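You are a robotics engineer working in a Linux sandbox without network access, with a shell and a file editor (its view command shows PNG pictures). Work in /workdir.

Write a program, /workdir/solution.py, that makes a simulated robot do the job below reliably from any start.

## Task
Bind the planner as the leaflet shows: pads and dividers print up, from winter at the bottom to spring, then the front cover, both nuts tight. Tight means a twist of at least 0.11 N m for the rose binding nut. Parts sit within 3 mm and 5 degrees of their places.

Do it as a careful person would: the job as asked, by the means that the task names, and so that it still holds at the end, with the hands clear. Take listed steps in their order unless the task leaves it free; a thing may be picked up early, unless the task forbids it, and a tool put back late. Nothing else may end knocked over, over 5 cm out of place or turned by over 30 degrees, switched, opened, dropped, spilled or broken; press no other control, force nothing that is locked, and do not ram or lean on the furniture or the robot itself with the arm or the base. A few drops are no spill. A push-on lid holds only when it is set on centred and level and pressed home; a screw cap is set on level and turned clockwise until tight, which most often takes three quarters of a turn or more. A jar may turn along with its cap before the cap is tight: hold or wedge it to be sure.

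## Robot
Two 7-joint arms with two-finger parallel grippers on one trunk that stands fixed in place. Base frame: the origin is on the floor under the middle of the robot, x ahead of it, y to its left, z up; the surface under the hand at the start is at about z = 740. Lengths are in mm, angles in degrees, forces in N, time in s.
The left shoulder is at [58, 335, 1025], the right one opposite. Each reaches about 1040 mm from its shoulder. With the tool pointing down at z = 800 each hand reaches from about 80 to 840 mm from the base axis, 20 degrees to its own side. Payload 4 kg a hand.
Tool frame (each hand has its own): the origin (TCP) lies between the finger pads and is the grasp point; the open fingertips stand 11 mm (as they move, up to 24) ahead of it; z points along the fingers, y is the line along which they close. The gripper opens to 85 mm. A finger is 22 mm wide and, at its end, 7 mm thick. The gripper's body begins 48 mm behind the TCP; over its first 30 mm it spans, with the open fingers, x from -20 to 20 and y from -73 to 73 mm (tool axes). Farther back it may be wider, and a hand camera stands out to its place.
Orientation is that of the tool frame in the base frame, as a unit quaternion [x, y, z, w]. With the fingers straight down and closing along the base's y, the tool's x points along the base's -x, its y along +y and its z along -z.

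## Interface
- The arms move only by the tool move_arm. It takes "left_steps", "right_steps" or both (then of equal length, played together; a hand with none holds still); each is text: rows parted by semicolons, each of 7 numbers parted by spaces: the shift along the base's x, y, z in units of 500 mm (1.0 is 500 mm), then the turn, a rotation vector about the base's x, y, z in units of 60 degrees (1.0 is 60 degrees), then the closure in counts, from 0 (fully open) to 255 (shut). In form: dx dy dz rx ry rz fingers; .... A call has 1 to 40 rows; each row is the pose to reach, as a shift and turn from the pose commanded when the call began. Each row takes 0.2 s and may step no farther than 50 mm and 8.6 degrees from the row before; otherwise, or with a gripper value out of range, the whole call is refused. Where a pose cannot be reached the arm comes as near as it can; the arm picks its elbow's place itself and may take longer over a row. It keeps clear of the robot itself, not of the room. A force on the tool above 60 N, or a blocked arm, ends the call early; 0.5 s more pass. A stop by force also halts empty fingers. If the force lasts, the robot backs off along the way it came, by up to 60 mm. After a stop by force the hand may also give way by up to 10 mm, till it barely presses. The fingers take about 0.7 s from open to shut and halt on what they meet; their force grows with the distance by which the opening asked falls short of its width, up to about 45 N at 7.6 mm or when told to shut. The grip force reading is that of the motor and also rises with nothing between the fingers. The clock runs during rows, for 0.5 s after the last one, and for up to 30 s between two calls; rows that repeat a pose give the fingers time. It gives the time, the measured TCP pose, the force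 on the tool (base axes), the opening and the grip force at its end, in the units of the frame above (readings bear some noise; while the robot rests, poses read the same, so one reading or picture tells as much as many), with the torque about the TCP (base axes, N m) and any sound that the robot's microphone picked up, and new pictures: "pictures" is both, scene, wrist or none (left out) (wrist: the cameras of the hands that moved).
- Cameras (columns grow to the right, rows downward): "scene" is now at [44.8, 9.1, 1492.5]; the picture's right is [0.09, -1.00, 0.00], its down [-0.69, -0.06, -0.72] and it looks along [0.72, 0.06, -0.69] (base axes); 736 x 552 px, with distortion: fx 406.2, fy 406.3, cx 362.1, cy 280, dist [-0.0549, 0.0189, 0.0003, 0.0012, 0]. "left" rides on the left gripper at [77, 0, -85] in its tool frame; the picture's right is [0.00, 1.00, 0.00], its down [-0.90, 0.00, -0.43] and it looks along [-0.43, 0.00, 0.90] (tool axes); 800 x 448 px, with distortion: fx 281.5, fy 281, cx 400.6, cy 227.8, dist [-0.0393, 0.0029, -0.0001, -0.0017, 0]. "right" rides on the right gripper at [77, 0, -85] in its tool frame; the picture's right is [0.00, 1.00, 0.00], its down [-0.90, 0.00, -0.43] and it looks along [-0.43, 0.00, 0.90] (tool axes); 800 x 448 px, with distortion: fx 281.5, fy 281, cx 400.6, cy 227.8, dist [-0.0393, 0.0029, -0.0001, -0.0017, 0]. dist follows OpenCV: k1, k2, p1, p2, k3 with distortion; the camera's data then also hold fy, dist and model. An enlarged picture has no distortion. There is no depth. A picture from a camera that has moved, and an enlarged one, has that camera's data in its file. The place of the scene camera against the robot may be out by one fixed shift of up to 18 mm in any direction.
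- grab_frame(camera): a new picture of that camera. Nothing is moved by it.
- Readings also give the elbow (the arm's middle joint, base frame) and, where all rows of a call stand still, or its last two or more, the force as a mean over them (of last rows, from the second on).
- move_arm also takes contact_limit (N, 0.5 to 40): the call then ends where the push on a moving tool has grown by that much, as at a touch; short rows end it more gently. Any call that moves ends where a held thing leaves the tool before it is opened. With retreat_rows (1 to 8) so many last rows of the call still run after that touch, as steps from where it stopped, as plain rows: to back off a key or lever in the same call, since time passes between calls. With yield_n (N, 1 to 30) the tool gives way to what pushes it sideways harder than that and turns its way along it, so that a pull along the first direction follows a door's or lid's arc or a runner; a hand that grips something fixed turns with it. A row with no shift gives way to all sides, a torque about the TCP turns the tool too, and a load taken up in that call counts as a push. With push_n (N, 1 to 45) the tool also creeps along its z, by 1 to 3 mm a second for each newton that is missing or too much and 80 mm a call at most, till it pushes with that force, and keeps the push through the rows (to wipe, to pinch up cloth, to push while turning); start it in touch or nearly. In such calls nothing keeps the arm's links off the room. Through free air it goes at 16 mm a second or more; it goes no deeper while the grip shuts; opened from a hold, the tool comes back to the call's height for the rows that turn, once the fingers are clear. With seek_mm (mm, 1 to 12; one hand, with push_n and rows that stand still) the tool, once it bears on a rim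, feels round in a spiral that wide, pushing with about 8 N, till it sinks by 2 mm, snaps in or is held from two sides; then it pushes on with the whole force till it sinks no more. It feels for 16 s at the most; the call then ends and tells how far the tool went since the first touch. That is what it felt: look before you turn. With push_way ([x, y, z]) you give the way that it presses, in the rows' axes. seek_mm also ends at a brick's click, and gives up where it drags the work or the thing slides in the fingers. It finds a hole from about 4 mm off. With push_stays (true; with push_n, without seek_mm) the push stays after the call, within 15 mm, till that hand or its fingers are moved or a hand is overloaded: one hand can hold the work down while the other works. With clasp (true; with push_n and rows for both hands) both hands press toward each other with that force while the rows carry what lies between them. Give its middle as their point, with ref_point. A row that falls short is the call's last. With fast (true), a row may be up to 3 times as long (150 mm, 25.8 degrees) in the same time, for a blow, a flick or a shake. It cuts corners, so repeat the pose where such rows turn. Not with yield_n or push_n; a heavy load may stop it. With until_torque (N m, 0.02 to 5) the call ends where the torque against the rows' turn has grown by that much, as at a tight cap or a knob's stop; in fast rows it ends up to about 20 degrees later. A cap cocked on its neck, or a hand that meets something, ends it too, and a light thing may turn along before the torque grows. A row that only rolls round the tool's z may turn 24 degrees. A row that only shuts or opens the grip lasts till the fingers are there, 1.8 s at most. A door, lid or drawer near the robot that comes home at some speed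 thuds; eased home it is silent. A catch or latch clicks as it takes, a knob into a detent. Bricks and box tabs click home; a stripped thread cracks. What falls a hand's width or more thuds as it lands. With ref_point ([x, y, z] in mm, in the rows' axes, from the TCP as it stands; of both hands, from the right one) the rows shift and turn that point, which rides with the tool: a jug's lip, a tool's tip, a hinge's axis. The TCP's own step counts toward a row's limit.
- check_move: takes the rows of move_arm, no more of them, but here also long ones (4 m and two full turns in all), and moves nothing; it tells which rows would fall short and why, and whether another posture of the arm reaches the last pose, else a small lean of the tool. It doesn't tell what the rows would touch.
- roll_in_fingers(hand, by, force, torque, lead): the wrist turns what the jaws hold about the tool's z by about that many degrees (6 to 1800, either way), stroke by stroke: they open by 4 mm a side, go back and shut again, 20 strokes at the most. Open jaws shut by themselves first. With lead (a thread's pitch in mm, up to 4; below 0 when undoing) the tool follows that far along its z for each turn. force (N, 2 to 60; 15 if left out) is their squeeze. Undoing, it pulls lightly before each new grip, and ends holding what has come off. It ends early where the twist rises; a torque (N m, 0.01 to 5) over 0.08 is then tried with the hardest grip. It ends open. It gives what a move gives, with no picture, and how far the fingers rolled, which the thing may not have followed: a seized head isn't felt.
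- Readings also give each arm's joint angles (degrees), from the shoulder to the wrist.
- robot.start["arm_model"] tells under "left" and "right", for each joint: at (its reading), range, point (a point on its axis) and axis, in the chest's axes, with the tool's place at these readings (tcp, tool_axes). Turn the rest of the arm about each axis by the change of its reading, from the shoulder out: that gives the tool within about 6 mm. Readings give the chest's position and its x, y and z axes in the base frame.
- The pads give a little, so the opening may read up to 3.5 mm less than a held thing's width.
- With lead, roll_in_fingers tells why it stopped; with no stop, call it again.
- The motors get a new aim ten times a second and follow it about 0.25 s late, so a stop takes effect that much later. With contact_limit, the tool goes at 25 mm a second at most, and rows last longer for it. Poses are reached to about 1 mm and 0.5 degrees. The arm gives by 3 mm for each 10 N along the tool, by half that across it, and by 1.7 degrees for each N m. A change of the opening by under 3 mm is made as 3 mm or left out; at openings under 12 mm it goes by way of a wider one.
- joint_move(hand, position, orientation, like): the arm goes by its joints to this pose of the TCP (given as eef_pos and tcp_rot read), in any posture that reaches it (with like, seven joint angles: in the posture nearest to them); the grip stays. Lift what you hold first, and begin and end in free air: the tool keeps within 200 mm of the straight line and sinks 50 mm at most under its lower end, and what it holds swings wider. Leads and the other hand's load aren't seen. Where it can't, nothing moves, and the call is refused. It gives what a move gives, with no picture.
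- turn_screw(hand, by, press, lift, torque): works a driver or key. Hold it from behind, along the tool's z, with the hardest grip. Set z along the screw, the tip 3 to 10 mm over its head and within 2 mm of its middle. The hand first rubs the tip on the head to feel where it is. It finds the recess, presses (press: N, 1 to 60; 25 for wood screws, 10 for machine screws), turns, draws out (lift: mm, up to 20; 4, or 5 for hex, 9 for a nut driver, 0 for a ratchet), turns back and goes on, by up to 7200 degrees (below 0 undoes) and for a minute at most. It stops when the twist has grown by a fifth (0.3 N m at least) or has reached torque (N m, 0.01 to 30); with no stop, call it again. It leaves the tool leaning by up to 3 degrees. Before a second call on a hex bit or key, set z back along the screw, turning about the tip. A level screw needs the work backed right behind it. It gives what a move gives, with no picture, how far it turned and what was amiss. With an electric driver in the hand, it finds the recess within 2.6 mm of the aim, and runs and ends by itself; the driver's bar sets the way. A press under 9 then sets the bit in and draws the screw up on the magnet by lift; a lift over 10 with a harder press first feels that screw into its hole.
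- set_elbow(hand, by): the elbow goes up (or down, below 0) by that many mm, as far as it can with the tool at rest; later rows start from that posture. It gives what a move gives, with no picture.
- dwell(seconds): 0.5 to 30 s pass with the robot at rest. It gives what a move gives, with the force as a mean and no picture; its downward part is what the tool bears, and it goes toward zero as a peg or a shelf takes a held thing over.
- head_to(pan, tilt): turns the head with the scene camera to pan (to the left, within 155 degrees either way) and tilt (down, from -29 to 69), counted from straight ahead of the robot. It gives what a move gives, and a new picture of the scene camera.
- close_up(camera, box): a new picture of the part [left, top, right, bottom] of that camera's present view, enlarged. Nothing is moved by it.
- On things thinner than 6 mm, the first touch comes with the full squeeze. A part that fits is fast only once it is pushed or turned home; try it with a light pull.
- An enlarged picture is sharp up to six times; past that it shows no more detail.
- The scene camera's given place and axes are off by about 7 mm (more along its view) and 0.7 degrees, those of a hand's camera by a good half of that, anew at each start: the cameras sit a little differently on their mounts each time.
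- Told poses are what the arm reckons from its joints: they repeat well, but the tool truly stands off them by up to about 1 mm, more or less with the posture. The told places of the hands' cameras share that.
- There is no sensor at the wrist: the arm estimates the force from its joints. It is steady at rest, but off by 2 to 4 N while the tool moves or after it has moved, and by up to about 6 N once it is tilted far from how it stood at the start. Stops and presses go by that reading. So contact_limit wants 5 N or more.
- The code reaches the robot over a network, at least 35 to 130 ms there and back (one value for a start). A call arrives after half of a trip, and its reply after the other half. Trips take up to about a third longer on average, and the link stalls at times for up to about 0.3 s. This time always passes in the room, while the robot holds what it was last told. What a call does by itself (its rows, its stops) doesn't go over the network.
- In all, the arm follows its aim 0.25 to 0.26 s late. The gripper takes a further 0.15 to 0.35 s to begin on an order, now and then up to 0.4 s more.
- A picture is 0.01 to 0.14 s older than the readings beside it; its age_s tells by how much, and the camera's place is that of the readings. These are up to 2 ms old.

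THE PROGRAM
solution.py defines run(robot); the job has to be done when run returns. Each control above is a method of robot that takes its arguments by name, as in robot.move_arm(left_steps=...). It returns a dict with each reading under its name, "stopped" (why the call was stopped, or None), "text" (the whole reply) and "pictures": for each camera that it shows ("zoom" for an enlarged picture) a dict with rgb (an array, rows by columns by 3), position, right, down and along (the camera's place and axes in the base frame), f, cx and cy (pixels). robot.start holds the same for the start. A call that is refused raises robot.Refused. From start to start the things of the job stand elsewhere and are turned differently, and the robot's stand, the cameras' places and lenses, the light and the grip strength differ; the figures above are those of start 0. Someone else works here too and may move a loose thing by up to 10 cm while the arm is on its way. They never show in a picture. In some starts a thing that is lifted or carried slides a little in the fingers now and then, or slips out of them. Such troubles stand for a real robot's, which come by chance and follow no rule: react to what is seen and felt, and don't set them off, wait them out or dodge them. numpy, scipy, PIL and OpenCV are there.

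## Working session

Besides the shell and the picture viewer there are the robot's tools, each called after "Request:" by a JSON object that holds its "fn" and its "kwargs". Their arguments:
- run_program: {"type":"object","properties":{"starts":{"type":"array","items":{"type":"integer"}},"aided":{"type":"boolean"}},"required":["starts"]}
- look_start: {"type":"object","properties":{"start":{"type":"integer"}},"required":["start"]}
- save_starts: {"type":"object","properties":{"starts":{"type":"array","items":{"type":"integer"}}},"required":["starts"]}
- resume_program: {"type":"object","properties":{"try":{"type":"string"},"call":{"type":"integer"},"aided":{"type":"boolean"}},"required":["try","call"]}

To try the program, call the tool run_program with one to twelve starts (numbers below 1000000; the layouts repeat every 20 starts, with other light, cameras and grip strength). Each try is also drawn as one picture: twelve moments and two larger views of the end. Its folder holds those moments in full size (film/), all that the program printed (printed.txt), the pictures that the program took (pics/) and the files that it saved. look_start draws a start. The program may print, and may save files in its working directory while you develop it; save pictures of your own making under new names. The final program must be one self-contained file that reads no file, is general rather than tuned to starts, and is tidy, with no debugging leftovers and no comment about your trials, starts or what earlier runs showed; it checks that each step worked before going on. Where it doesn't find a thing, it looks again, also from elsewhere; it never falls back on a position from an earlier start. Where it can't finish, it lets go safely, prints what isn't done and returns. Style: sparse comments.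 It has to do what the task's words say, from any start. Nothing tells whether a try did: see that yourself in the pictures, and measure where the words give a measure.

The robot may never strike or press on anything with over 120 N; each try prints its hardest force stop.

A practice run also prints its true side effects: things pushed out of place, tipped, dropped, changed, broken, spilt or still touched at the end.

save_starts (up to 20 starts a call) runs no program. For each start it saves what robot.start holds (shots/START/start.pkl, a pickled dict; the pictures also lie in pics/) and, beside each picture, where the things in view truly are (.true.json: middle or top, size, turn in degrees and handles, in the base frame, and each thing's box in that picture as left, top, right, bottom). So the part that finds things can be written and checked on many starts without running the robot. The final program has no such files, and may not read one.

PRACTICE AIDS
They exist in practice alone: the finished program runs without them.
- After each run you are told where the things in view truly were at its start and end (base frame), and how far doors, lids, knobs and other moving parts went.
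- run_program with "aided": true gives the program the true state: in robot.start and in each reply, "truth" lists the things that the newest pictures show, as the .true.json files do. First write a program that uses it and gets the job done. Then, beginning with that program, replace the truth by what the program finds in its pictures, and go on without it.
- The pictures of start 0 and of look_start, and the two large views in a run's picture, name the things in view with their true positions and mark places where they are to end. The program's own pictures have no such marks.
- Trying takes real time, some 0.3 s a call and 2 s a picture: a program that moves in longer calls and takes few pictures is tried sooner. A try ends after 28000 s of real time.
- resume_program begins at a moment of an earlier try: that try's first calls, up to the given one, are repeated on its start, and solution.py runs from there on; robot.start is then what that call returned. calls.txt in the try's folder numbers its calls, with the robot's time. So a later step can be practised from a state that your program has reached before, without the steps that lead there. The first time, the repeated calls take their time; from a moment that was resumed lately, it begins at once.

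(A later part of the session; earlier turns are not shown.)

Request:
{"fn": "run_program", "kwargs": {"starts": [61,62,63,64,65,68,69,70,72,73,79,86], "aided": false}}

```text
start 61: the program ran to its end; ended at 564 s after 338 calls; force stops 0; side effects: none; picture: runs/042_start61/film.png
truly, at the start (base frame, mm): blue page pad middle [712.0, -246.0, 800.0], turned 35.0 degrees; blue tab divider middle [656.0, 305.0, 807.0], turned 163.0 degrees; orange page pad middle [666.0, -181.0, 800.0], turned 35.0 degrees; orange tab divider middle [621.0, 190.0, 807.0], turned 163.0 degrees; yellow page pad middle [735.0, -279.0, 800.0], turned 35.0 degrees; yellow tab divider middle [667.0, 343.0, 807.0], turned 163.0 degrees; green page pad middle [689.0, -214.0, 800.0], turned 35.0 degrees; green tab divider middle [633.0, 228.0, 807.0], turned 163.0 degrees; planner front cover middle [644.0, 267.0, 804.0], turned 163.0 degrees; rose binding nut middle [615.0, 42.0, 746.0], turned -91.0 degrees; rose binding nut middle [642.0, -12.0, 746.0], turned -120.0 degrees; pad rack middle [701.0, -230.0, 771.0], turned -55.0 degrees; tab rack middle [644.0, 267.0, 771.0], turned -107.0 degrees
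truly, at the end (base frame, mm): blue page pad middle [708.0, -252.0, 815.0], turned 40.0 degrees; blue tab divider middle [656.0, 305.0, 807.0], turned 163.0 degrees; orange page pad middle [672.0, -205.0, 800.0], turned 40.0 degrees; orange tab divider middle [621.0, 190.0, 807.0], turned 163.0 degrees; yellow page pad middle [750.0, -296.0, 801.0], turned 40.0 degrees; yellow tab divider middle [667.0, 343.0, 807.0], turned 163.0 degrees; green page pad middle [697.0, -235.0, 801.0], turned 40.0 degrees; green tab divider middle [633.0, 228.0, 807.0], turned 163.0 degrees; planner front cover middle [644.0, 267.0, 804.0], turned 163.0 degrees; rose binding nut middle [615.0, 42.0, 746.0], turned -91.0 degrees; rose binding nut middle [642.0, -12.0, 746.0], turned -120.0 degrees; tab rack middle [644.0, 267.0, 771.0], turned -107.0 degrees; pad rack middle [711.0, -251.0, 771.0], turned -50.0 degrees; planner back cover middle [765.0, 20.0, 796.0], turned -90.0 degrees; teal earbud case middle [605.0, 610.0, 752.0], turned -20.0 degrees; orange battery case middle [700.0, 620.0, 750.0], turned -10.0 degrees
Trying again: the right hand did not arrive (stopped in row 4 (right hand): the held thing left the tool; the commanded pose is now the measured one)
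Trying again: the fingers did not close on the winter pad
Trying again: the fingers met something beside the winter pad
Trying again: the fingers did not close on the winter pad
Trying again: the fingers did not close on the winter pad
Trying again: the fingers met something beside the winter pad
Stopped: the fingers met something beside the winter pad. Not done: winter pad, winter divider, autumn pad, autumn divider, summer pad, summer divider, spring pad, spring divider, front cover, left nut, right nut.

start 62: the program ran to its end; ended at 1306 s after 546 calls; force stops 0; side effects: none; picture: runs/042_start62/film.png
truly, at the start (base frame, mm): blue page pad middle [708.0, -256.0, 800.0], turned -5.0 degrees; blue tab divider middle [766.0, 349.0, 807.0], turned 173.0 degrees; orange page pad middle [716.0, -176.0, 800.0], turned -5.0 degrees; orange tab divider middle [752.0, 230.0, 807.0], turned 173.0 degrees; yellow page pad middle [705.0, -296.0, 800.0], turned -5.0 degrees; yellow tab divider middle [771.0, 389.0, 807.0], turned 173.0 degrees; green page pad middle [712.0, -216.0, 800.0], turned -5.0 degrees; green tab divider middle [757.0, 270.0, 807.0], turned 173.0 degrees; planner front cover middle [762.0, 310.0, 804.0], turned 173.0 degrees; rose binding nut middle [595.0, 23.0, 746.0], turned -95.0 degrees; rose binding nut middle [600.0, -112.0, 746.0], turned -110.0 degrees; pad rack middle [710.0, -236.0, 771.0], turned -95.0 degrees; planner back cover middle [765.0, 20.0, 796.0], turned -90.0 degrees
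truly, at the end (base frame, mm): blue page pad middle [765.0, 20.0, 780.0], turned -91.0 degrees; blue tab divider middle [758.0, 19.0, 784.0], turned -91.0 degrees; orange page pad middle [764.0, 20.0, 787.0], turned -91.0 degrees; orange tab divider middle [759.0, 20.0, 791.0], turned -91.0 degrees; yellow page pad middle [764.0, 20.0, 794.0], turned -90.0 degrees; yellow tab divider middle [757.0, 20.0, 798.0], turned -91.0 degrees; green page pad middle [764.0, 20.0, 801.0], turned -91.0 degrees; green tab divider middle [757.0, 20.0, 805.0], turned -91.0 degrees; planner front cover middle [764.0, 20.0, 807.0], turned -90.0 degrees; rose binding nut middle [806.0, 59.0, 815.0], turned -75.0 degrees; rose binding nut middle [806.0, -21.0, 815.0], turned -98.0 degrees; pad rack middle [710.0, -236.0, 771.0], turned -95.0 degrees; tab rack middle [762.0, 310.0, 771.0], turned -97.0 degrees; planner back cover middle [765.0, 20.0, 796.0], turned -90.0 degrees; teal earbud case middle [605.0, 610.0, 752.0], turned -20.0 degrees; orange battery case middle [700.0, 620.0, 750.0], turned -10.0 degrees
The planner is bound.

start 63: the program ran to its end; ended at 1467 s after 568 calls; force stops 0; side effects: none; picture: runs/042_start63/film.png
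truly, at the start (base frame, mm): blue page pad middle [724.0, -276.0, 800.0], turned -24.0 degrees; blue tab divider middle [675.0, 271.0, 807.0], turned -174.0 degrees; orange page pad middle [756.0, -202.0, 800.0], turned -24.0 degrees; orange tab divider middle [689.0, 152.0, 807.0], turned -174.0 degrees; yellow page pad middle [708.0, -312.0, 800.0], turned -24.0 degrees; yellow tab divider middle [671.0, 311.0, 807.0], turned -174.0 degrees; green page pad middle [740.0, -239.0, 800.0], turned -24.0 degrees; green tab divider middle [684.0, 192.0, 807.0], turned -174.0 degrees; planner front cover middle [680.0, 232.0, 804.0], turned -174.0 degrees; rose binding nut middle [720.0, 42.0, 746.0], turned 147.0 degrees; rose binding nut middle [682.0, -13.0, 746.0], turned -23.0 degrees; tab rack middle [680.0, 232.0, 771.0], turned -84.0 degrees; pad rack middle [732.0, -257.0, 771.0], turned -114.0 degrees; planner back cover middle [815.0, -30.0, 796.0], turned -90.0 degrees
truly, at the end (base frame, mm): blue page pad middle [815.0, -31.0, 780.0], turned -90.0 degrees; blue tab divider middle [807.0, -30.0, 784.0], turned -90.0 degrees; orange page pad middle [814.0, -30.0, 787.0], turned -90.0 degrees; orange tab divider middle [808.0, -30.0, 791.0], turned -90.0 degrees; yellow page pad middle [814.0, -30.0, 794.0], turned -90.0 degrees; yellow tab divider middle [809.0, -30.0, 798.0], turned -90.0 degrees; green page pad middle [816.0, -30.0, 801.0], turned -90.0 degrees; green tab divider middle [809.0, -30.0, 805.0], turned -90.0 degrees; planner front cover middle [814.0, -30.0, 807.0], turned -90.0 degrees; rose binding nut middle [856.0, 9.0, 815.0], turned 106.0 degrees; rose binding nut middle [856.0, -71.0, 815.0], turned -42.0 degrees; tab rack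 middle [680.0, 232.0, 771.0], turned -84.0 degrees; pad rack middle [732.0, -257.0, 771.0], turned -114.0 degrees; teal earbud case middle [655.0, 560.0, 752.0], turned -20.0 degrees; planner back cover middle [815.0, -30.0, 796.0], turned -90.0 degrees; orange battery case middle [750.0, 570.0, 750.0], turned -10.0 degrees
The planner is bound.

start 64: the program ran to its end; ended at 1257 s after 586 calls; force stops 0; side effects: none; picture: runs/042_start64/film.png
truly, at the start (base frame, mm): blue page pad middle [751.0, -236.0, 800.0], turned -1.0 degrees; blue tab divider middle [662.0, 300.0, 807.0], turned -169.0 degrees; orange page pad middle [753.0, -156.0, 800.0], turned -1.0 degrees; orange tab divider middle [685.0, 182.0, 807.0], turned -169.0 degrees; yellow page pad middle [751.0, -276.0, 800.0], turned -1.0 degrees; yellow tab divider middle [654.0, 339.0, 807.0], turned -169.0 degrees; green page pad middle [752.0, -196.0, 800.0], turned -1.0 degrees; green tab divider middle [677.0, 221.0, 807.0], turned -169.0 degrees; planner front cover middle [670.0, 260.0, 804.0], turned -169.0 degrees; rose binding nut middle [561.0, 70.0, 746.0], turned -97.0 degrees; rose binding nut middle [567.0, -71.0, 746.0], turned -143.0 degrees; tab rack middle [670.0, 260.0, 771.0], turned -79.0 degrees; pad rack middle [752.0, -216.0, 771.0], turned -91.0 degrees; planner back cover middle [765.0, 20.0, 796.0], turned -90.0 degrees
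truly, at the end (base frame, mm): blue page pad middle [765.0, 20.0, 780.0], turned -91.0 degrees; blue tab divider middle [758.0, 20.0, 784.0], turned -91.0 degrees; orange page pad middle [765.0, 20.0, 787.0], turned -91.0 degrees; orange tab divider middle [758.0, 21.0, 791.0], turned -91.0 degrees; yellow page pad middle [765.0, 20.0, 794.0], turned -91.0 degrees; yellow tab divider middle [758.0, 20.0, 798.0], turned -91.0 degrees; green page pad middle [765.0, 20.0, 801.0], turned -91.0 degrees; green tab divider middle [758.0, 20.0, 805.0], turned -91.0 degrees; planner front cover middle [765.0, 20.0, 807.0], turned -91.0 degrees; rose binding nut middle [806.0, 60.0, 815.0], turned -90.0 degrees; rose binding nut middle [806.0, -20.0, 815.0], turned 70.0 degrees; tab rack middle [670.0, 260.0, 771.0], turned -79.0 degrees; pad rack middle [752.0, -216.0, 771.0], turned -91.0 degrees; planner back cover middle [765.0, 20.0, 796.0], turned -90.0 degrees; teal earbud case middle [605.0, 610.0, 752.0], turned -20.0 degrees; orange battery case middle [700.0, 620.0, 750.0], turned -10.0 degrees
Trying again: the left hand did not arrive (stopped in row 4 (left hand): the held thing left the tool; the commanded pose is now the measured one)
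Trying again: the right hand did not arrive (stopped in row 6 (right hand): the held thing left the tool; the commanded pose is now the measured one)
The planner is bound.

start 65: the program ran to its end; ended at 1145 s after 513 calls; force stops 0; side effects: none; picture: runs/042_start65/film.png
truly, at the start (base frame, mm): blue page pad middle [689.0, -224.0, 800.0], turned 36.0 degrees; blue tab divider middle [732.0, 310.0, 807.0], turned 180.0 degrees; orange page pad middle [642.0, -159.0, 800.0], turned 36.0 degrees; orange tab divider middle [732.0, 190.0, 807.0], turned 180.0 degrees; yellow page pad middle [712.0, -256.0, 800.0], turned 36.0 degrees; yellow tab divider middle [733.0, 350.0, 807.0], turned 180.0 degrees; green page pad middle [665.0, -191.0, 800.0], turned 36.0 degrees; green tab divider middle [732.0, 230.0, 807.0], turned 180.0 degrees; planner front cover middle [732.0, 270.0, 804.0], turned 180.0 degrees; rose binding nut middle [566.0, 74.0, 746.0], turned -126.0 degrees; rose binding nut middle [588.0, 6.0, 746.0], turned 36.0 degrees; teal earbud case middle [605.0, 610.0, 752.0], turned -20.0 degrees; pink travel mouse middle [620.0, 695.0, 755.0], turned -4.0 degrees; pad rack middle [677.0, -208.0, 771.0], turned -54.0 degrees; orange battery case middle [700.0, 620.0, 750.0], turned -10.0 degrees; grey action camera middle [732.0, 704.0, 761.0], turned 5.0 degrees
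truly, at the end (base frame, mm): blue page pad middle [764.0, 19.0, 780.0], turned -90.0 degrees; blue tab divider middle [758.0, 20.0, 784.0], turned -90.0 degrees; orange page pad middle [764.0, 19.0, 787.0], turned -90.0 degrees; orange tab divider middle [757.0, 20.0, 791.0], turned -90.0 degrees; yellow page pad middle [765.0, 20.0, 794.0], turned -91.0 degrees; yellow tab divider middle [759.0, 20.0, 798.0], turned -91.0 degrees; green page pad middle [765.0, 20.0, 801.0], turned -90.0 degrees; green tab divider middle [757.0, 20.0, 805.0], turned -90.0 degrees; planner front cover middle [764.0, 20.0, 807.0], turned -90.0 degrees; rose binding nut middle [806.0, 59.0, 815.0], turned -119.0 degrees; rose binding nut middle [806.0, -21.0, 815.0], turned 30.0 degrees; pad rack middle [677.0, -208.0, 771.0], turned -54.0 degrees; tab rack middle [732.0, 271.0, 771.0], turned -90.0 degrees; planner back cover middle [765.0, 20.0, 796.0], turned -90.0 degrees; teal earbud case middle [605.0, 610.0, 752.0], turned -20.0 degrees; orange battery case middle [700.0, 620.0, 750.0], turned -10.0 degrees
Trying again: the fingers did not close on the nut
The planner is bound.

start 68: the program ran to its end; ended at 1192 s after 499 calls; force stops 0; side effects: none; picture: runs/042_start68/film.png
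truly, at the start (base frame, mm): blue page pad middle [697.0, -253.0, 800.0], turned 31.0 degrees; blue tab divider middle [737.0, 292.0, 807.0], turned -164.0 degrees; orange page pad middle [656.0, -185.0, 800.0], turned 31.0 degrees; orange tab divider middle [769.0, 177.0, 807.0], turned -164.0 degrees; yellow page pad middle [717.0, -288.0, 800.0], turned 31.0 degrees; yellow tab divider middle [726.0, 331.0, 807.0], turned -164.0 degrees; green page pad middle [676.0, -219.0, 800.0], turned 31.0 degrees; green tab divider middle [759.0, 215.0, 807.0], turned -164.0 degrees; planner front cover middle [748.0, 254.0, 804.0], turned -164.0 degrees; rose binding nut middle [579.0, 71.0, 746.0], turned -73.0 degrees; rose binding nut middle [669.0, -6.0, 746.0], turned -86.0 degrees; pad rack middle [686.0, -236.0, 771.0], turned -59.0 degrees; teal earbud case middle [605.0, 560.0, 752.0], turned -20.0 degrees; pink travel mouse middle [620.0, 645.0, 755.0], turned -4.0 degrees; orange battery case middle [700.0, 570.0, 750.0], turned -10.0 degrees; grey action camera middle [732.0, 654.0, 761.0], turned 5.0 degrees
truly, at the end (base frame, mm): blue page pad middle [764.0, -30.0, 780.0], turned -90.0 degrees; blue tab divider middle [757.0, -30.0, 784.0], turned -90.0 degrees; orange page pad middle [764.0, -30.0, 787.0], turned -90.0 degrees; orange tab divider middle [757.0, -30.0, 791.0], turned -90.0 degrees; yellow page pad middle [764.0, -30.0, 794.0], turned -90.0 degrees; yellow tab divider middle [757.0, -30.0, 798.0], turned -90.0 degrees; green page pad middle [764.0, -30.0, 801.0], turned -90.0 degrees; green tab divider middle [757.0, -30.0, 805.0], turned -90.0 degrees; planner front cover middle [765.0, -30.0, 807.0], turned -90.0 degrees; rose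 binding nut middle [806.0, 10.0, 815.0], turned -69.0 degrees; rose binding nut middle [806.0, -70.0, 815.0], turned -63.0 degrees; pad rack middle [686.0, -235.0, 771.0], turned -59.0 degrees; tab rack middle [747.0, 255.0, 771.0], turned -74.0 degrees; teal earbud case middle [605.0, 560.0, 752.0], turned -20.0 degrees; planner back cover middle [765.0, -30.0, 796.0], turned -90.0 degrees; orange battery case middle [700.0, 570.0, 750.0], turned -10.0 degrees
The planner is bound.

start 69: the program ran to its end; ended at 1141 s after 517 calls; force stops 0; side effects: none; picture: runs/042_start69/film.png
truly, at the start (base frame, mm): blue page pad middle [691.0, -202.0, 800.0], turned 1.0 degrees; blue tab divider middle [714.0, 414.0, 807.0], turned 153.0 degrees; orange page pad middle [690.0, -122.0, 800.0], turned 1.0 degrees; orange tab divider middle [659.0, 308.0, 807.0], turned 153.0 degrees; yellow page pad middle [692.0, -242.0, 800.0], turned 1.0 degrees; yellow tab divider middle [732.0, 450.0, 807.0], turned 153.0 degrees; green page pad middle [690.0, -162.0, 800.0], turned 1.0 degrees; green tab divider middle [677.0, 343.0, 807.0], turned 153.0 degrees; planner front cover middle [696.0, 379.0, 804.0], turned 153.0 degrees; rose binding nut middle [622.0, 117.0, 746.0], turned -119.0 degrees; rose binding nut middle [617.0, 13.0, 746.0], turned 133.0 degrees; planner back cover middle [765.0, 70.0, 796.0], turned -90.0 degrees; pad rack middle [691.0, -182.0, 771.0], turned -89.0 degrees; tab rack middle [696.0, 379.0, 771.0], turned -117.0 degrees
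truly, at the end (base frame, mm): blue page pad middle [765.0, 70.0, 780.0], turned -90.0 degrees; blue tab divider middle [758.0, 70.0, 784.0], turned -90.0 degrees; orange page pad middle [765.0, 70.0, 787.0], turned -90.0 degrees; orange tab divider middle [759.0, 70.0, 791.0], turned -90.0 degrees; yellow page pad middle [765.0, 69.0, 794.0], turned -90.0 degrees; yellow tab divider middle [759.0, 70.0, 798.0], turned -90.0 degrees; green page pad middle [766.0, 70.0, 801.0], turned -90.0 degrees; green tab divider middle [759.0, 70.0, 805.0], turned -90.0 degrees; planner front cover middle [766.0, 69.0, 807.0], turned -90.0 degrees; rose binding nut middle [807.0, 110.0, 815.0], turned -105.0 degrees; rose binding nut middle [807.0, 30.0, 815.0], turned 118.0 degrees; pad rack middle [691.0, -183.0, 771.0], turned -89.0 degrees; tab rack middle [696.0, 379.0, 771.0], turned -117.0 degrees; planner back cover middle [766.0, 70.0, 796.0], turned -90.0 degrees; planner leaflet middle [956.0, 83.0, 873.0], turned -91.0 degrees
Trying again: the fingers did not close on the right nut
Trying again: a stroke on the right nut was stopped
Trying again: a stroke on the right nut was stopped
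Trying again: the fingers did not close on the right nut
Trying again: a stroke on the right nut was stopped
Trying again: a stroke on the right nut was stopped
While clearing the hands: the right hand did not arrive (stopped in row 3 (right hand): the held thing left the tool; the commanded pose is now the measured one)
Trying again: the fingers did not close on the right nut
Trying again: the fingers did not close on the right nut
Trying again: a stroke on the right nut was stopped
While clearing the hands: the right hand did not arrive (stopped in row 2 (right hand): the held thing left the tool; the commanded pose is now the measured one)
Trying again: a stroke on the right nut was stopped
While clearing the hands: the right hand did not arrive (stopped in row 2 (right hand): the held thing left the tool; the commanded pose is now the measured one)
Trying again: the fingers did not close on the right nut
Trying again: a stroke on the right nut was stopped
Stopped: a stroke on the right nut was stopped. Not done: left nut, right nut.

start 70: the program ran to its end; ended at 1396 s after 579 calls; force stops 0; side effects: none; picture: runs/042_start70/film.png
truly, at the start (base frame, mm): blue page pad middle [675.0, -271.0, 800.0], turned -6.0 degrees; blue tab divider middle [730.0, 321.0, 807.0], turned -163.0 degrees; orange page pad middle [683.0, -191.0, 800.0], turned -6.0 degrees; orange tab divider middle [765.0, 206.0, 807.0], turned -163.0 degrees; yellow page pad middle [671.0, -310.0, 800.0], turned -6.0 degrees; yellow tab divider middle [718.0, 359.0, 807.0], turned -163.0 degrees; green page pad middle [679.0, -231.0, 800.0], turned -6.0 degrees; green tab divider middle [753.0, 244.0, 807.0], turned -163.0 degrees; planner front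 cover middle [742.0, 283.0, 804.0], turned -163.0 degrees; rose binding nut middle [696.0, 19.0, 746.0], turned -104.0 degrees; rose binding nut middle [688.0, -107.0, 746.0], turned -55.0 degrees; pad rack middle [677.0, -251.0, 771.0], turned -96.0 degrees; planner back cover middle [815.0, 20.0, 796.0], turned -90.0 degrees
truly, at the end (base frame, mm): blue page pad middle [815.0, 20.0, 780.0], turned -91.0 degrees; blue tab divider middle [808.0, 20.0, 784.0], turned -91.0 degrees; orange page pad middle [814.0, 20.0, 787.0], turned -91.0 degrees; orange tab divider middle [807.0, 20.0, 791.0], turned -90.0 degrees; yellow page pad middle [814.0, 20.0, 794.0], turned -90.0 degrees; yellow tab divider middle [809.0, 20.0, 798.0], turned -90.0 degrees; green page pad middle [814.0, 20.0, 801.0], turned -90.0 degrees; green tab divider middle [807.0, 20.0, 805.0], turned -90.0 degrees; planner front cover middle [814.0, 20.0, 807.0], turned -90.0 degrees; rose binding nut middle [856.0, 59.0, 815.0], turned -94.0 degrees; rose binding nut middle [856.0, -21.0, 815.0], turned -81.0 degrees; pad rack middle [677.0, -251.0, 771.0], turned -96.0 degrees; tab rack middle [742.0, 283.0, 771.0], turned -73.0 degrees; planner back cover middle [815.0, 20.0, 796.0], turned -90.0 degrees; teal earbud case middle [655.0, 610.0, 752.0], turned -20.0 degrees
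The planner is bound.

start 72: the program ran to its end; ended at 1114 s after 486 calls; force stops 0; side effects: none; picture: runs/042_start72/film.png
truly, at the start (base frame, mm): blue page pad middle [757.0, -281.0, 800.0], turned -3.0 degrees; blue tab divider middle [689.0, 332.0, 807.0], turned -157.0 degrees; orange page pad middle [761.0, -201.0, 800.0], turned -3.0 degrees; orange tab divider middle [737.0, 222.0, 807.0], turned -157.0 degrees; yellow page pad middle [755.0, -321.0, 800.0], turned -3.0 degrees; yellow tab divider middle [673.0, 368.0, 807.0], turned -157.0 degrees; green page pad middle [759.0, -241.0, 800.0], turned -3.0 degrees; green tab divider middle [721.0, 258.0, 807.0], turned -157.0 degrees; planner front cover middle [705.0, 295.0, 804.0], turned -157.0 degrees; rose binding nut middle [600.0, 141.0, 746.0], turned -86.0 degrees; rose binding nut middle [619.0, -149.0, 746.0], turned 23.0 degrees; planner back cover middle [765.0, 20.0, 796.0], turned -90.0 degrees; pad rack middle [758.0, -261.0, 771.0], turned -93.0 degrees; tab rack middle [705.0, 295.0, 771.0], turned -67.0 degrees
truly, at the end (base frame, mm): blue page pad middle [765.0, 20.0, 780.0], turned -90.0 degrees; blue tab divider middle [757.0, 20.0, 784.0], turned -90.0 degrees; orange page pad middle [764.0, 20.0, 787.0], turned -90.0 degrees; orange tab divider middle [758.0, 21.0, 791.0], turned -90.0 degrees; yellow page pad middle [764.0, 20.0, 794.0], turned -90.0 degrees; yellow tab divider middle [759.0, 21.0, 798.0], turned -90.0 degrees; green page pad middle [764.0, 20.0, 801.0], turned -90.0 degrees; green tab divider middle [757.0, 21.0, 805.0], turned -90.0 degrees; planner front cover middle [764.0, 20.0, 807.0], turned -90.0 degrees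; rose binding nut middle [806.0, 60.0, 815.0], turned -68.0 degrees; rose binding nut middle [806.0, -20.0, 815.0], turned 49.0 degrees; tab rack middle [705.0, 295.0, 771.0], turned -67.0 degrees; pad rack middle [758.0, -261.0, 771.0], turned -93.0 degrees; planner back cover middle [765.0, 20.0, 796.0], turned -90.0 degrees; teal earbud case middle [605.0, 610.0, 752.0], turned -20.0 degrees; orange battery case middle [700.0, 620.0, 750.0], turned -10.0 degrees
The planner is bound.

start 73: the program ran to its end; ended at 1173 s after 495 calls; force stops 0; side effects: none; picture: runs/042_start73/film.png
truly, at the start (base frame, mm): blue page pad middle [729.0, -278.0, 800.0], turned 29.0 degrees; blue tab divider middle [751.0, 326.0, 807.0], turned 155.0 degrees; orange page pad middle [690.0, -208.0, 800.0], turned 29.0 degrees; orange tab divider middle [701.0, 217.0, 807.0], turned 155.0 degrees; yellow page pad middle [748.0, -313.0, 800.0], turned 29.0 degrees; yellow tab divider middle [768.0, 362.0, 807.0], turned 155.0 degrees; green page pad middle [710.0, -243.0, 800.0], turned 29.0 degrees; green tab divider middle [718.0, 253.0, 807.0], turned 155.0 degrees; planner front cover middle [735.0, 289.0, 804.0], turned 155.0 degrees; rose binding nut middle [660.0, -43.0, 746.0], turned 157.0 degrees; rose binding nut middle [619.0, 30.0, 746.0], turned 117.0 degrees; teal earbud case middle [605.0, 560.0, 752.0], turned -20.0 degrees; pink travel mouse middle [620.0, 645.0, 755.0], turned -4.0 degrees; orange battery case middle [700.0, 570.0, 750.0], turned -10.0 degrees; grey action camera middle [732.0, 654.0, 761.0], turned 5.0 degrees; pad rack middle [719.0, -260.0, 771.0], turned -61.0 degrees
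truly, at the end (base frame, mm): blue page pad middle [765.0, -30.0, 780.0], turned -91.0 degrees; blue tab divider middle [758.0, -30.0, 784.0], turned -90.0 degrees; orange page pad middle [764.0, -30.0, 787.0], turned -90.0 degrees; orange tab divider middle [758.0, -30.0, 791.0], turned -90.0 degrees; yellow page pad middle [764.0, -30.0, 794.0], turned -90.0 degrees; yellow tab divider middle [757.0, -30.0, 798.0], turned -90.0 degrees; green page pad middle [764.0, -30.0, 801.0], turned -90.0 degrees; green tab divider middle [757.0, -30.0, 805.0], turned -90.0 degrees; planner front cover middle [764.0, -30.0, 807.0], turned -90.0 degrees; rose binding nut middle [806.0, -71.0, 815.0], turned 154.0 degrees; rose binding nut middle [806.0, 9.0, 815.0], turned 123.0 degrees; pad rack middle [719.0, -260.0, 771.0], turned -61.0 degrees; tab rack middle [735.0, 290.0, 771.0], turned -115.0 degrees; teal earbud case middle [605.0, 560.0, 752.0], turned -20.0 degrees; planner back cover middle [765.0, -30.0, 796.0], turned -90.0 degrees; orange battery case middle [700.0, 570.0, 750.0], turned -10.0 degrees
The planner is bound.

start 79: the program ran to its end; ended at 1279 s after 538 calls; force stops 0; side effects: none; picture: runs/042_start79/film.png
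truly, at the start (base frame, mm): blue page pad middle [727.0, -187.0, 800.0], turned 13.0 degrees; blue tab divider middle [745.0, 412.0, 807.0], turned 168.0 degrees; orange page pad middle [708.0, -109.0, 800.0], turned 13.0 degrees; orange tab divider middle [719.0, 295.0, 807.0], turned 168.0 degrees; yellow page pad middle [736.0, -225.0, 800.0], turned 13.0 degrees; yellow tab divider middle [753.0, 451.0, 807.0], turned 168.0 degrees; green page pad middle [718.0, -148.0, 800.0], turned 13.0 degrees; green tab divider middle [728.0, 334.0, 807.0], turned 168.0 degrees; planner front cover middle [736.0, 373.0, 804.0], turned 168.0 degrees; rose binding nut middle [733.0, 142.0, 746.0], turned -15.0 degrees; rose binding nut middle [622.0, 10.0, 746.0], turned 121.0 degrees; pad rack middle [722.0, -167.0, 771.0], turned -77.0 degrees
truly, at the end (base frame, mm): blue page pad middle [814.0, 69.0, 780.0], turned -90.0 degrees; blue tab divider middle [807.0, 69.0, 784.0], turned -90.0 degrees; orange page pad middle [814.0, 69.0, 787.0], turned -90.0 degrees; orange tab divider middle [807.0, 69.0, 791.0], turned -90.0 degrees; yellow page pad middle [814.0, 69.0, 794.0], turned -90.0 degrees; yellow tab divider middle [807.0, 70.0, 798.0], turned -90.0 degrees; green page pad middle [814.0, 69.0, 801.0], turned -90.0 degrees; green tab divider middle [807.0, 70.0, 805.0], turned -90.0 degrees; planner front cover middle [814.0, 70.0, 807.0], turned -90.0 degrees; rose binding nut middle [856.0, 109.0, 815.0], turned -38.0 degrees; rose binding nut middle [856.0, 29.0, 815.0], turned 103.0 degrees; pad rack middle [722.0, -167.0, 771.0], turned -77.0 degrees; tab rack middle [736.0, 373.0, 771.0], turned -102.0 degrees; planner back cover middle [815.0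, 70.0, 796.0], turned -90.0 degrees
The planner is bound.

start 86: the program ran to its end; ended at 1386 s after 551 calls; force stops 0; side effects: none; picture: runs/042_start86/film.png
truly, at the start (base frame, mm): blue page pad middle [714.0, -349.0, 800.0], turned -24.0 degrees; blue tab divider middle [726.0, 299.0, 807.0], turned -179.0 degrees; orange page pad middle [747.0, -276.0, 800.0], turned -24.0 degrees; orange tab divider middle [728.0, 179.0, 807.0], turned -179.0 degrees; yellow page pad middle [698.0, -386.0, 800.0], turned -24.0 degrees; yellow tab divider middle [726.0, 339.0, 807.0], turned -179.0 degrees; green page pad middle [730.0, -313.0, 800.0], turned -24.0 degrees; green tab divider middle [727.0, 219.0, 807.0], turned -179.0 degrees; planner front cover middle [727.0, 259.0, 804.0], turned -179.0 degrees; rose binding nut middle [705.0, 102.0, 746.0], turned 117.0 degrees; rose binding nut middle [613.0, -51.0, 746.0], turned -94.0 degrees; teal earbud case middle [655.0, 560.0, 752.0], turned -20.0 degrees; pad rack middle [722.0, -331.0, 771.0], turned -114.0 degrees; pink travel mouse middle [670.0, 645.0, 755.0], turned -4.0 degrees; orange battery case middle [750.0, 570.0, 750.0], turned -10.0 degrees; grey action camera middle [782.0, 654.0, 761.0], turned 5.0 degrees
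truly, at the end (base frame, mm): blue page pad middle [814.0, -30.0, 780.0], turned -90.0 degrees; blue tab divider middle [807.0, -30.0, 784.0], turned -90.0 degrees; orange page pad middle [814.0, -30.0, 787.0], turned -90.0 degrees; orange tab divider middle [807.0, -30.0, 791.0], turned -90.0 degrees; yellow page pad middle [814.0, -29.0, 794.0], turned -90.0 degrees; yellow tab divider middle [807.0, -30.0, 798.0], turned -90.0 degrees; green page pad middle [814.0, -30.0, 801.0], turned -90.0 degrees; green tab divider middle [807.0, -29.0, 805.0], turned -90.0 degrees; planner front cover middle [814.0, -29.0, 807.0], turned -90.0 degrees; rose binding nut middle [856.0, 10.0, 815.0], turned 72.0 degrees; rose binding nut middle [855.0, -70.0, 815.0], turned -137.0 degrees; tab rack middle [727.0, 261.0, 771.0], turned -89.0 degrees; pad rack middle [722.0, -331.0, 771.0], turned -114.0 degrees; teal earbud case middle [655.0, 560.0, 752.0], turned -20.0 degrees; planner back cover middle [814.0, -30.0, 796.0], turned -90.0 degrees; orange battery case middle [750.0, 570.0, 750.0], turned -10.0 degrees
The planner is bound.
```

View /workdir/runs/042_start61/film.png

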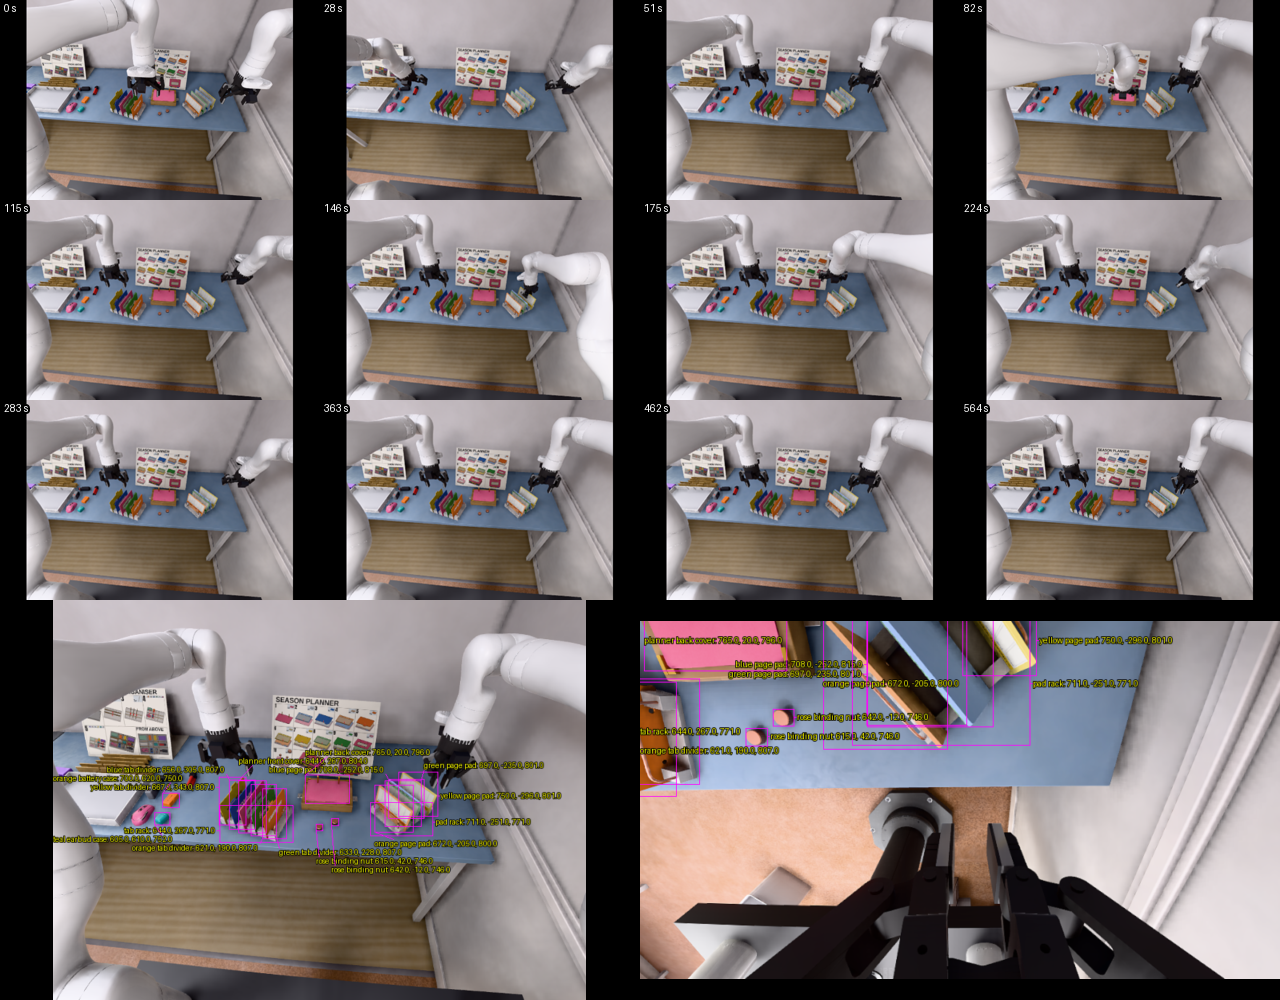

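View /workdir/runs/042_start69/film.png

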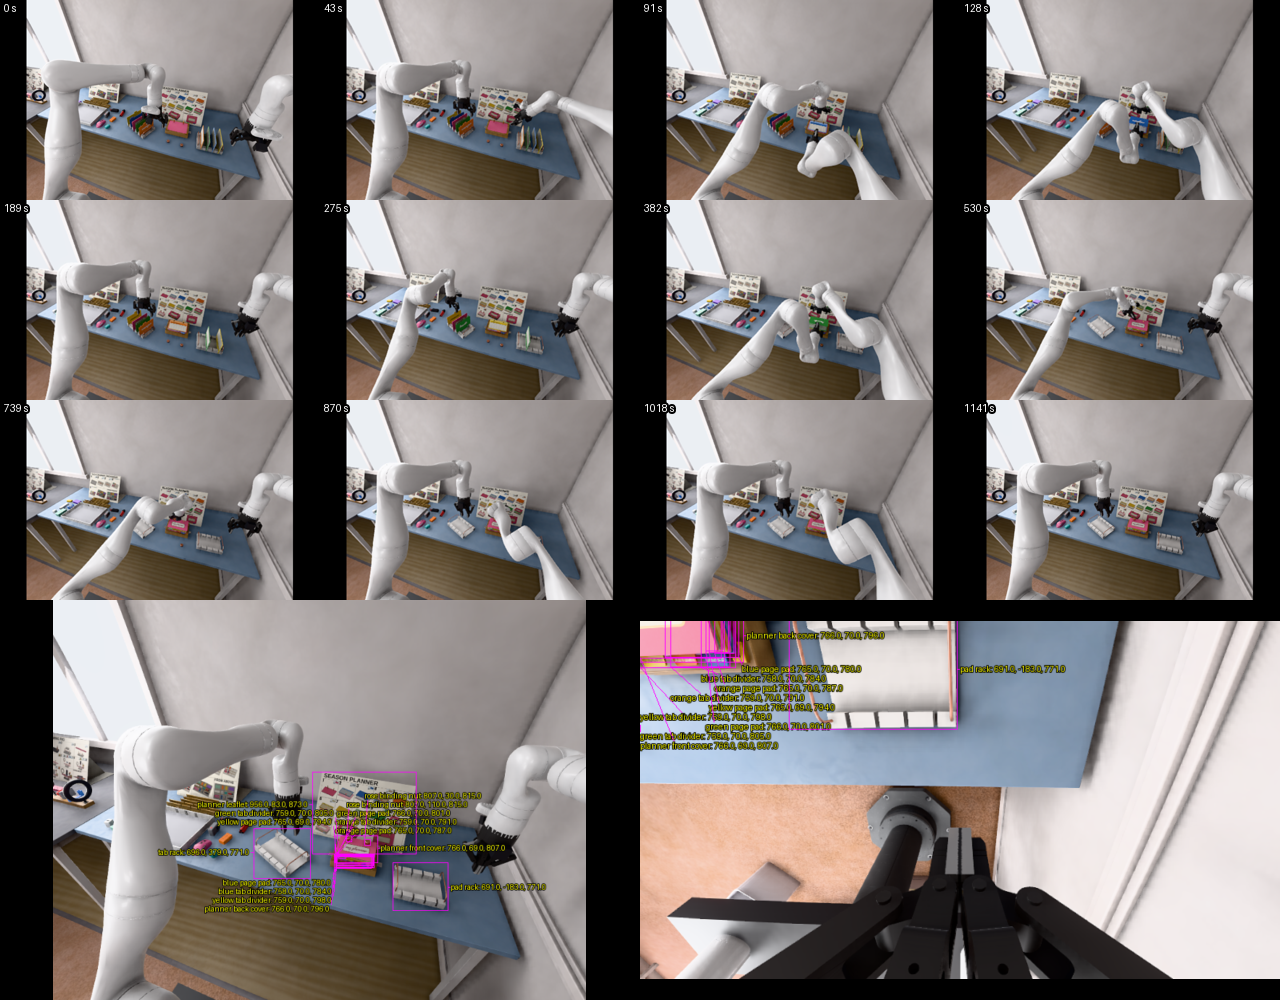

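```bash
cd /workdir; ls runs/042_start69; head -c 1500 runs/042_start69/calls.txt; echo; tail -c 1500 runs/042_start69/printed.txt; cat dev/pic.py; cat dev/dbg.py; cat dev/mkresume.py; cat dev/mkresume2.py
```

```text
calls.txt
film
film.png
pics
printed.txt
solution.py
1 8.4 s joint_move
2 17.3 s joint_move
3 19.1 s move_arm
4 19.1 s grab_frame
5 20.9 s move_arm
6 21.1 s grab_frame
7 23.1 s move_arm
8 23.2 s grab_frame
9 24.8 s move_arm
10 24.8 s grab_frame
11 26.2 s move_arm
12 26.2 s grab_frame
13 28.0 s move_arm
14 28.1 s grab_frame
15 30.6 s move_arm
16 30.7 s close_up
17 33.9 s move_arm
18 34.0 s close_up
19 35.8 s move_arm
20 35.9 s close_up
21 36.0 s close_up
22 37.2 s move_arm
23 39.8 s joint_move
24 42.8 s move_arm
25 42.9 s close_up
26 46.1 s move_arm
27 46.2 s close_up
28 48.0 s move_arm
29 48.1 s close_up
30 48.2 s close_up
31 49.5 s move_arm
32 52.1 s joint_move
33 64.8 s move_arm
34 64.9 s grab_frame
35 66.4 s move_arm
36 68.9 s move_arm
37 69.0 s grab_frame
38 70.4 s move_arm
39 71.6 s move_arm
40 72.9 s move_arm
41 77.7 s move_arm
42 82.0 s move_arm
43 84.5 s move_arm
44 84.6 s close_up
45 85.6 s move_arm
46 85.7 s close_up
47 88.2 s move_arm
48 88.2 s close_up
49 89.4 s move_arm
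50 91.2 s move_arm
51 91.2 s close_up
52 92.4 s move_arm
53 94.8 s joint_move
54 96.1 s move_arm
55 104.2 s joint_move
56 106.3 s move_arm
57 106.4 s grab_frame
58 107.8 s move_arm
59 110.4 s move_arm
60 110.4 s grab_frame
61 111.9 s move_arm
62 113.0 s move_arm
63 114.4 s move_arm
64 120.5 s move_arm
65 124.5 s move_arm
66 127.6 s move_arm
67 127.7 s close_up
68 128.9 s move_arm
69 129.0 s close_up
70 131.4 s move_arm
71 131.5 s close_up
72 133.0 s move_arm
73 134.7 s move_arm
74 134.8 s close_up
75 136.1 s move_arm
76 138.5 s joint_move
77 139.8 s
Trying again: the fingers did not close on the right nut
Trying again: a stroke on the right nut was stopped
Trying again: a stroke on the right nut was stopped
Trying again: the fingers did not close on the right nut
Trying again: a stroke on the right nut was stopped
Trying again: a stroke on the right nut was stopped
While clearing the hands: the right hand did not arrive (stopped in row 3 (right hand): the held thing left the tool; the commanded pose is now the measured one)
Trying again: the fingers did not close on the right nut
Trying again: the fingers did not close on the right nut
Trying again: a stroke on the right nut was stopped
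While clearing the hands: the right hand did not arrive (stopped in row 2 (right hand): the held thing left the tool; the commanded pose is now the measured one)
Trying again: a stroke on the right nut was stopped
While clearing the hands: the right hand did not arrive (stopped in row 2 (right hand): the held thing left the tool; the commanded pose is now the measured one)
Trying again: the fingers did not close on the right nut
Trying again: a stroke on the right nut was stopped
Stopped: a stroke on the right nut was stopped. Not done: left nut, right nut.
import sys, os, re
def pic(run, call):
    calls=[int(l.split()[0]) for l in open(run+'/calls.txt') if l.split()[-1] in ('grab_frame','close_up')]
    files=sorted(f for f in os.listdir(run+'/pics') if f.endswith('.png') and not f.startswith('000'))
    files.sort(key=lambda f:int(f.split('_')[0]))
    return run+'/pics/'+files[calls.index(call)]
if __name__=='__main__': print(' '.join(pic(sys.argv[1],int(c)) for c in sys.argv[2:]))


# ======== development logging
import time as _time, traceback as _tb
np.set_printoptions(precision=2, suppress=True, linewidth=250)
_N = [0]
def _short(v):
    if isinstance(v, (tuple, list)) and not hasattr(v, "_fields"): return "(" + ", ".join(_short(x) for x in list(v)[:5]) + ")"
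    if isinstance(v, dict): return "{..}"
    if isinstance(v, (float, np.floating)): return "%.2f" % v
    if isinstance(v, Grip): return "%s at %s z %s y %s open %.0f dip %.0f" % (v.arm.name, v.at, v.tool[:, 2], v.tool[:, 1], v.opening, np.linalg.norm(turn_between(np.eye(3), v.swing)))
    if isinstance(v, Sheet): return v.name
    if isinstance(v, Arm): return v.name
    if isinstance(v, np.ndarray): return str(v).replace("\n", "")
    if isinstance(v, (Job, Rack, View)): return "-"
    return str(v)
def _wrap(f, name, before=False):
    def g(*a, **k):
        if before: print("##", name, _short(a[1:]))
        r = f(*a, **k)
        if not before or r is not None: print("   =", name, _short(r))
        return r
    return g
for _n in "find_jig calibrate find_slots find_edge find_holes find_tip sheet_rise shows_print find_nuts find_nut_face shows_bore find_nut_on_edge find_stray find_table_edge".split():
    globals()[_n] = _wrap(globals()[_n], _n)
for _n in "survey bind mount_nut tighten_nut nut_level inspect_nut pick_nut rearrange_nut clear_hands refind_rack free_spot has_dropped_home in_slot read_sheet plan_face_grip lift_sheet hand_over plan_drag drag_spot".split():
    if hasattr(Job, _n): setattr(Job, _n, _wrap(getattr(Job, _n), _n, _n != "nut_level"))
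class _Robot:
    def __init__(s, r): s._r = r; s.start = r.start; s.Refused = r.Refused
    def __getattr__(s, n):
        f = getattr(s._r, n)
        def g(**k):
            try: r = f(**k)
            except s.Refused as e: print("REFUSED", n, e); raise
            _N[0] += 1
            h = k.get("hand") or ("left" if "left_steps" in k else "right" if "right_steps" in k else None)
            if n == "check_move": print("%3d check" % _N[0], h, r["text"][:200].replace("\n", " "))
            elif h:
                g_ = lambda key: np.array(r[h + "_" + key])
                print("%3d t=%.1f %s %s p%s e%.0f q%s F%s T%s w%.1f g%.0f %s" % (_N[0], r["clock"], n[:4], h[0], g_("eef_pos"), g_("elbow")[1], g_("joint angles").round().astype(int), g_("wrist_force"), g_("ft_torque"), g_("gripper_width"), g_("finger_force"), "STOP " + r["stopped"] if r["stopped"] else ""))
                for line in r["text"].splitlines():
                    if any(w in line for w in ("heard", "sound", "crack", "thud", "click")): print("   SOUND", line)
            else: print("%3d pic %s %s" % (_N[0], n, k.get("camera")))
            s.truth = r.get("truth") or getattr(s, "__dict__").get("truth")
            if isinstance(s.truth, dict): s.truth = s.truth["things"]
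            return r
        return g
_calibrate = calibrate
def calibrate(views, eyes, *a):
    r = _calibrate(views, eyes, *a)
    print("EYES", [(e.mount.round(3).tolist(), e.gain.round(3).tolist()) for e in eyes]); return r
_run = run
def run(robot): _run(_Robot(robot))

_finish = _run
def run(robot):
    try: _finish(_Robot(robot))
    finally: print(" " * 2500)
import sys, re, logs, numpy as np
run=sys.argv[1]
L=open(run+'/printed.txt').read().splitlines()
eyes=[l for l in L if l.startswith('EYES')][-1][5:]
cal=logs.nums([l for l in L if '= calibrate' in l][-1])
edge=logs.nums([l for l in L if '= find_table_edge' in l][-1])[0]
slots=[logs.nums(l)[1:5].tolist() for l in L if '= find_slots' in l][-2:]
print(f'''

def run(robot):
    robot.start["pictures"] = {{n: robot.grab_frame(camera=n)["pictures"][n] for n in ("left", "right")}}
    robot = _Robot(robot)
    job = Job(robot)
    for arm, (m, g) in zip(job.arms, {eyes}):
        arm.eye.mount, arm.eye.gain = np.array(m), np.array(g, np.float32)
    job.jig, job.jig_yaw, job.edge = np.array({cal[:3].tolist()}), {cal[3]}, {edge}
    job.bound, job.lifted = list(ORDER), dict.fromkeys(ORDER, 1)
    for s, sheets in zip({slots}, (DIVIDERS + [FRONT_COVER], PADS)):
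        job.racks.append(Rack(job.arms[int(s[1] < job.jig[1])], dict.fromkeys(sheets, 0), np.array(s[:3]), s[3]))
    job.capped[job.arms[0]] = job.post(1)
    def nuts(): return [(t["centre"], t["tilt"]) for t in robot.truth or [] if t["name"] == "rose binding nut"]
    inspect = Job.inspect_nut
    def inspect_nut(self, arm, foot):
        r = inspect(self, arm, foot); print("## seen", r and (r.foot, r.bore), "TRUTH", nuts()); return r
    Job.inspect_nut = inspect_nut
    try:
        for arm in job.arms[::-1]:
            job.persist(job.fit_nut, arm, tries=5)
        print("## ALL DONE")
    except Stuck as e:
        print("Stopped:", e)
    finally: print(" " * 2500)
''')
import sys
from t27 import *
run,count,upto=sys.argv[1],int(sys.argv[2]),int(sys.argv[3])
job=make(run); V,_=survey_views(run)
L=open(run+'/printed.txt').read().splitlines()
eyes=[l for l in L if l.startswith('EYES')][-1][5:]
racks=job.read_racks({a:V[a.name] for a in job.arms},job.arms)
cal=logs.nums([l for l in L if '= calibrate' in l][-1])
print(f'''

def run(robot):
    robot.start["pictures"] = {{n: robot.grab_frame(camera=n)["pictures"][n] for n in ("left", "right")}}
    robot = _Robot(robot)
    job = Job(robot)
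    for arm, (m, g) in zip(job.arms, {eyes}):
        arm.eye.mount, arm.eye.gain = np.array(m), np.array(g, np.float32)
    job.jig, job.jig_yaw, job.edge = np.array({cal[:3].tolist()}), {cal[3]}, {job.edge}
    job.bound, job.lifted = ORDER[:{count}], dict.fromkeys(ORDER[:{count+1}], 1)
    job.clutter = [Box(*map(np.array, b)) for b in {[[p.tolist() for p in b] for b in job.clutter]}]
    for arm, (slots, c, yaw) in zip(job.arms, {[({ORDER.index(s):float(o) for s,o in r.slots.items()},r.centre.tolist(),float(r.yaw)) for r in racks]}):
        job.racks.append(Rack(arm, {{ORDER[k]: o for k, o in slots.items()}}, np.array(c), yaw))
    for arm in job.arms:
        job.watch_posts(arm); v = arm.zoom(job.post(0), 65); job.withdraw(arm)
        tips = np.array({[logs.nums(l).tolist() for l in L if '= find_tip' in l][:4]}).reshape(2, 2, 3)[job.arms.index(arm)]
        job.tips[arm] = v.rescaled(tips, POST_GAP / np.linalg.norm(tips[1] - tips[0]))
    arm_drop(job, robot, {{}})
    try:
        while len(job.bound) < {upto}:
            job.persist(job.bind, ORDER[len(job.bound)], tries=3)
        print("## ALL DONE")
    except Stuck as e:
        print("Stopped:", e)
    finally: print(" " * 2500)
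''')
```

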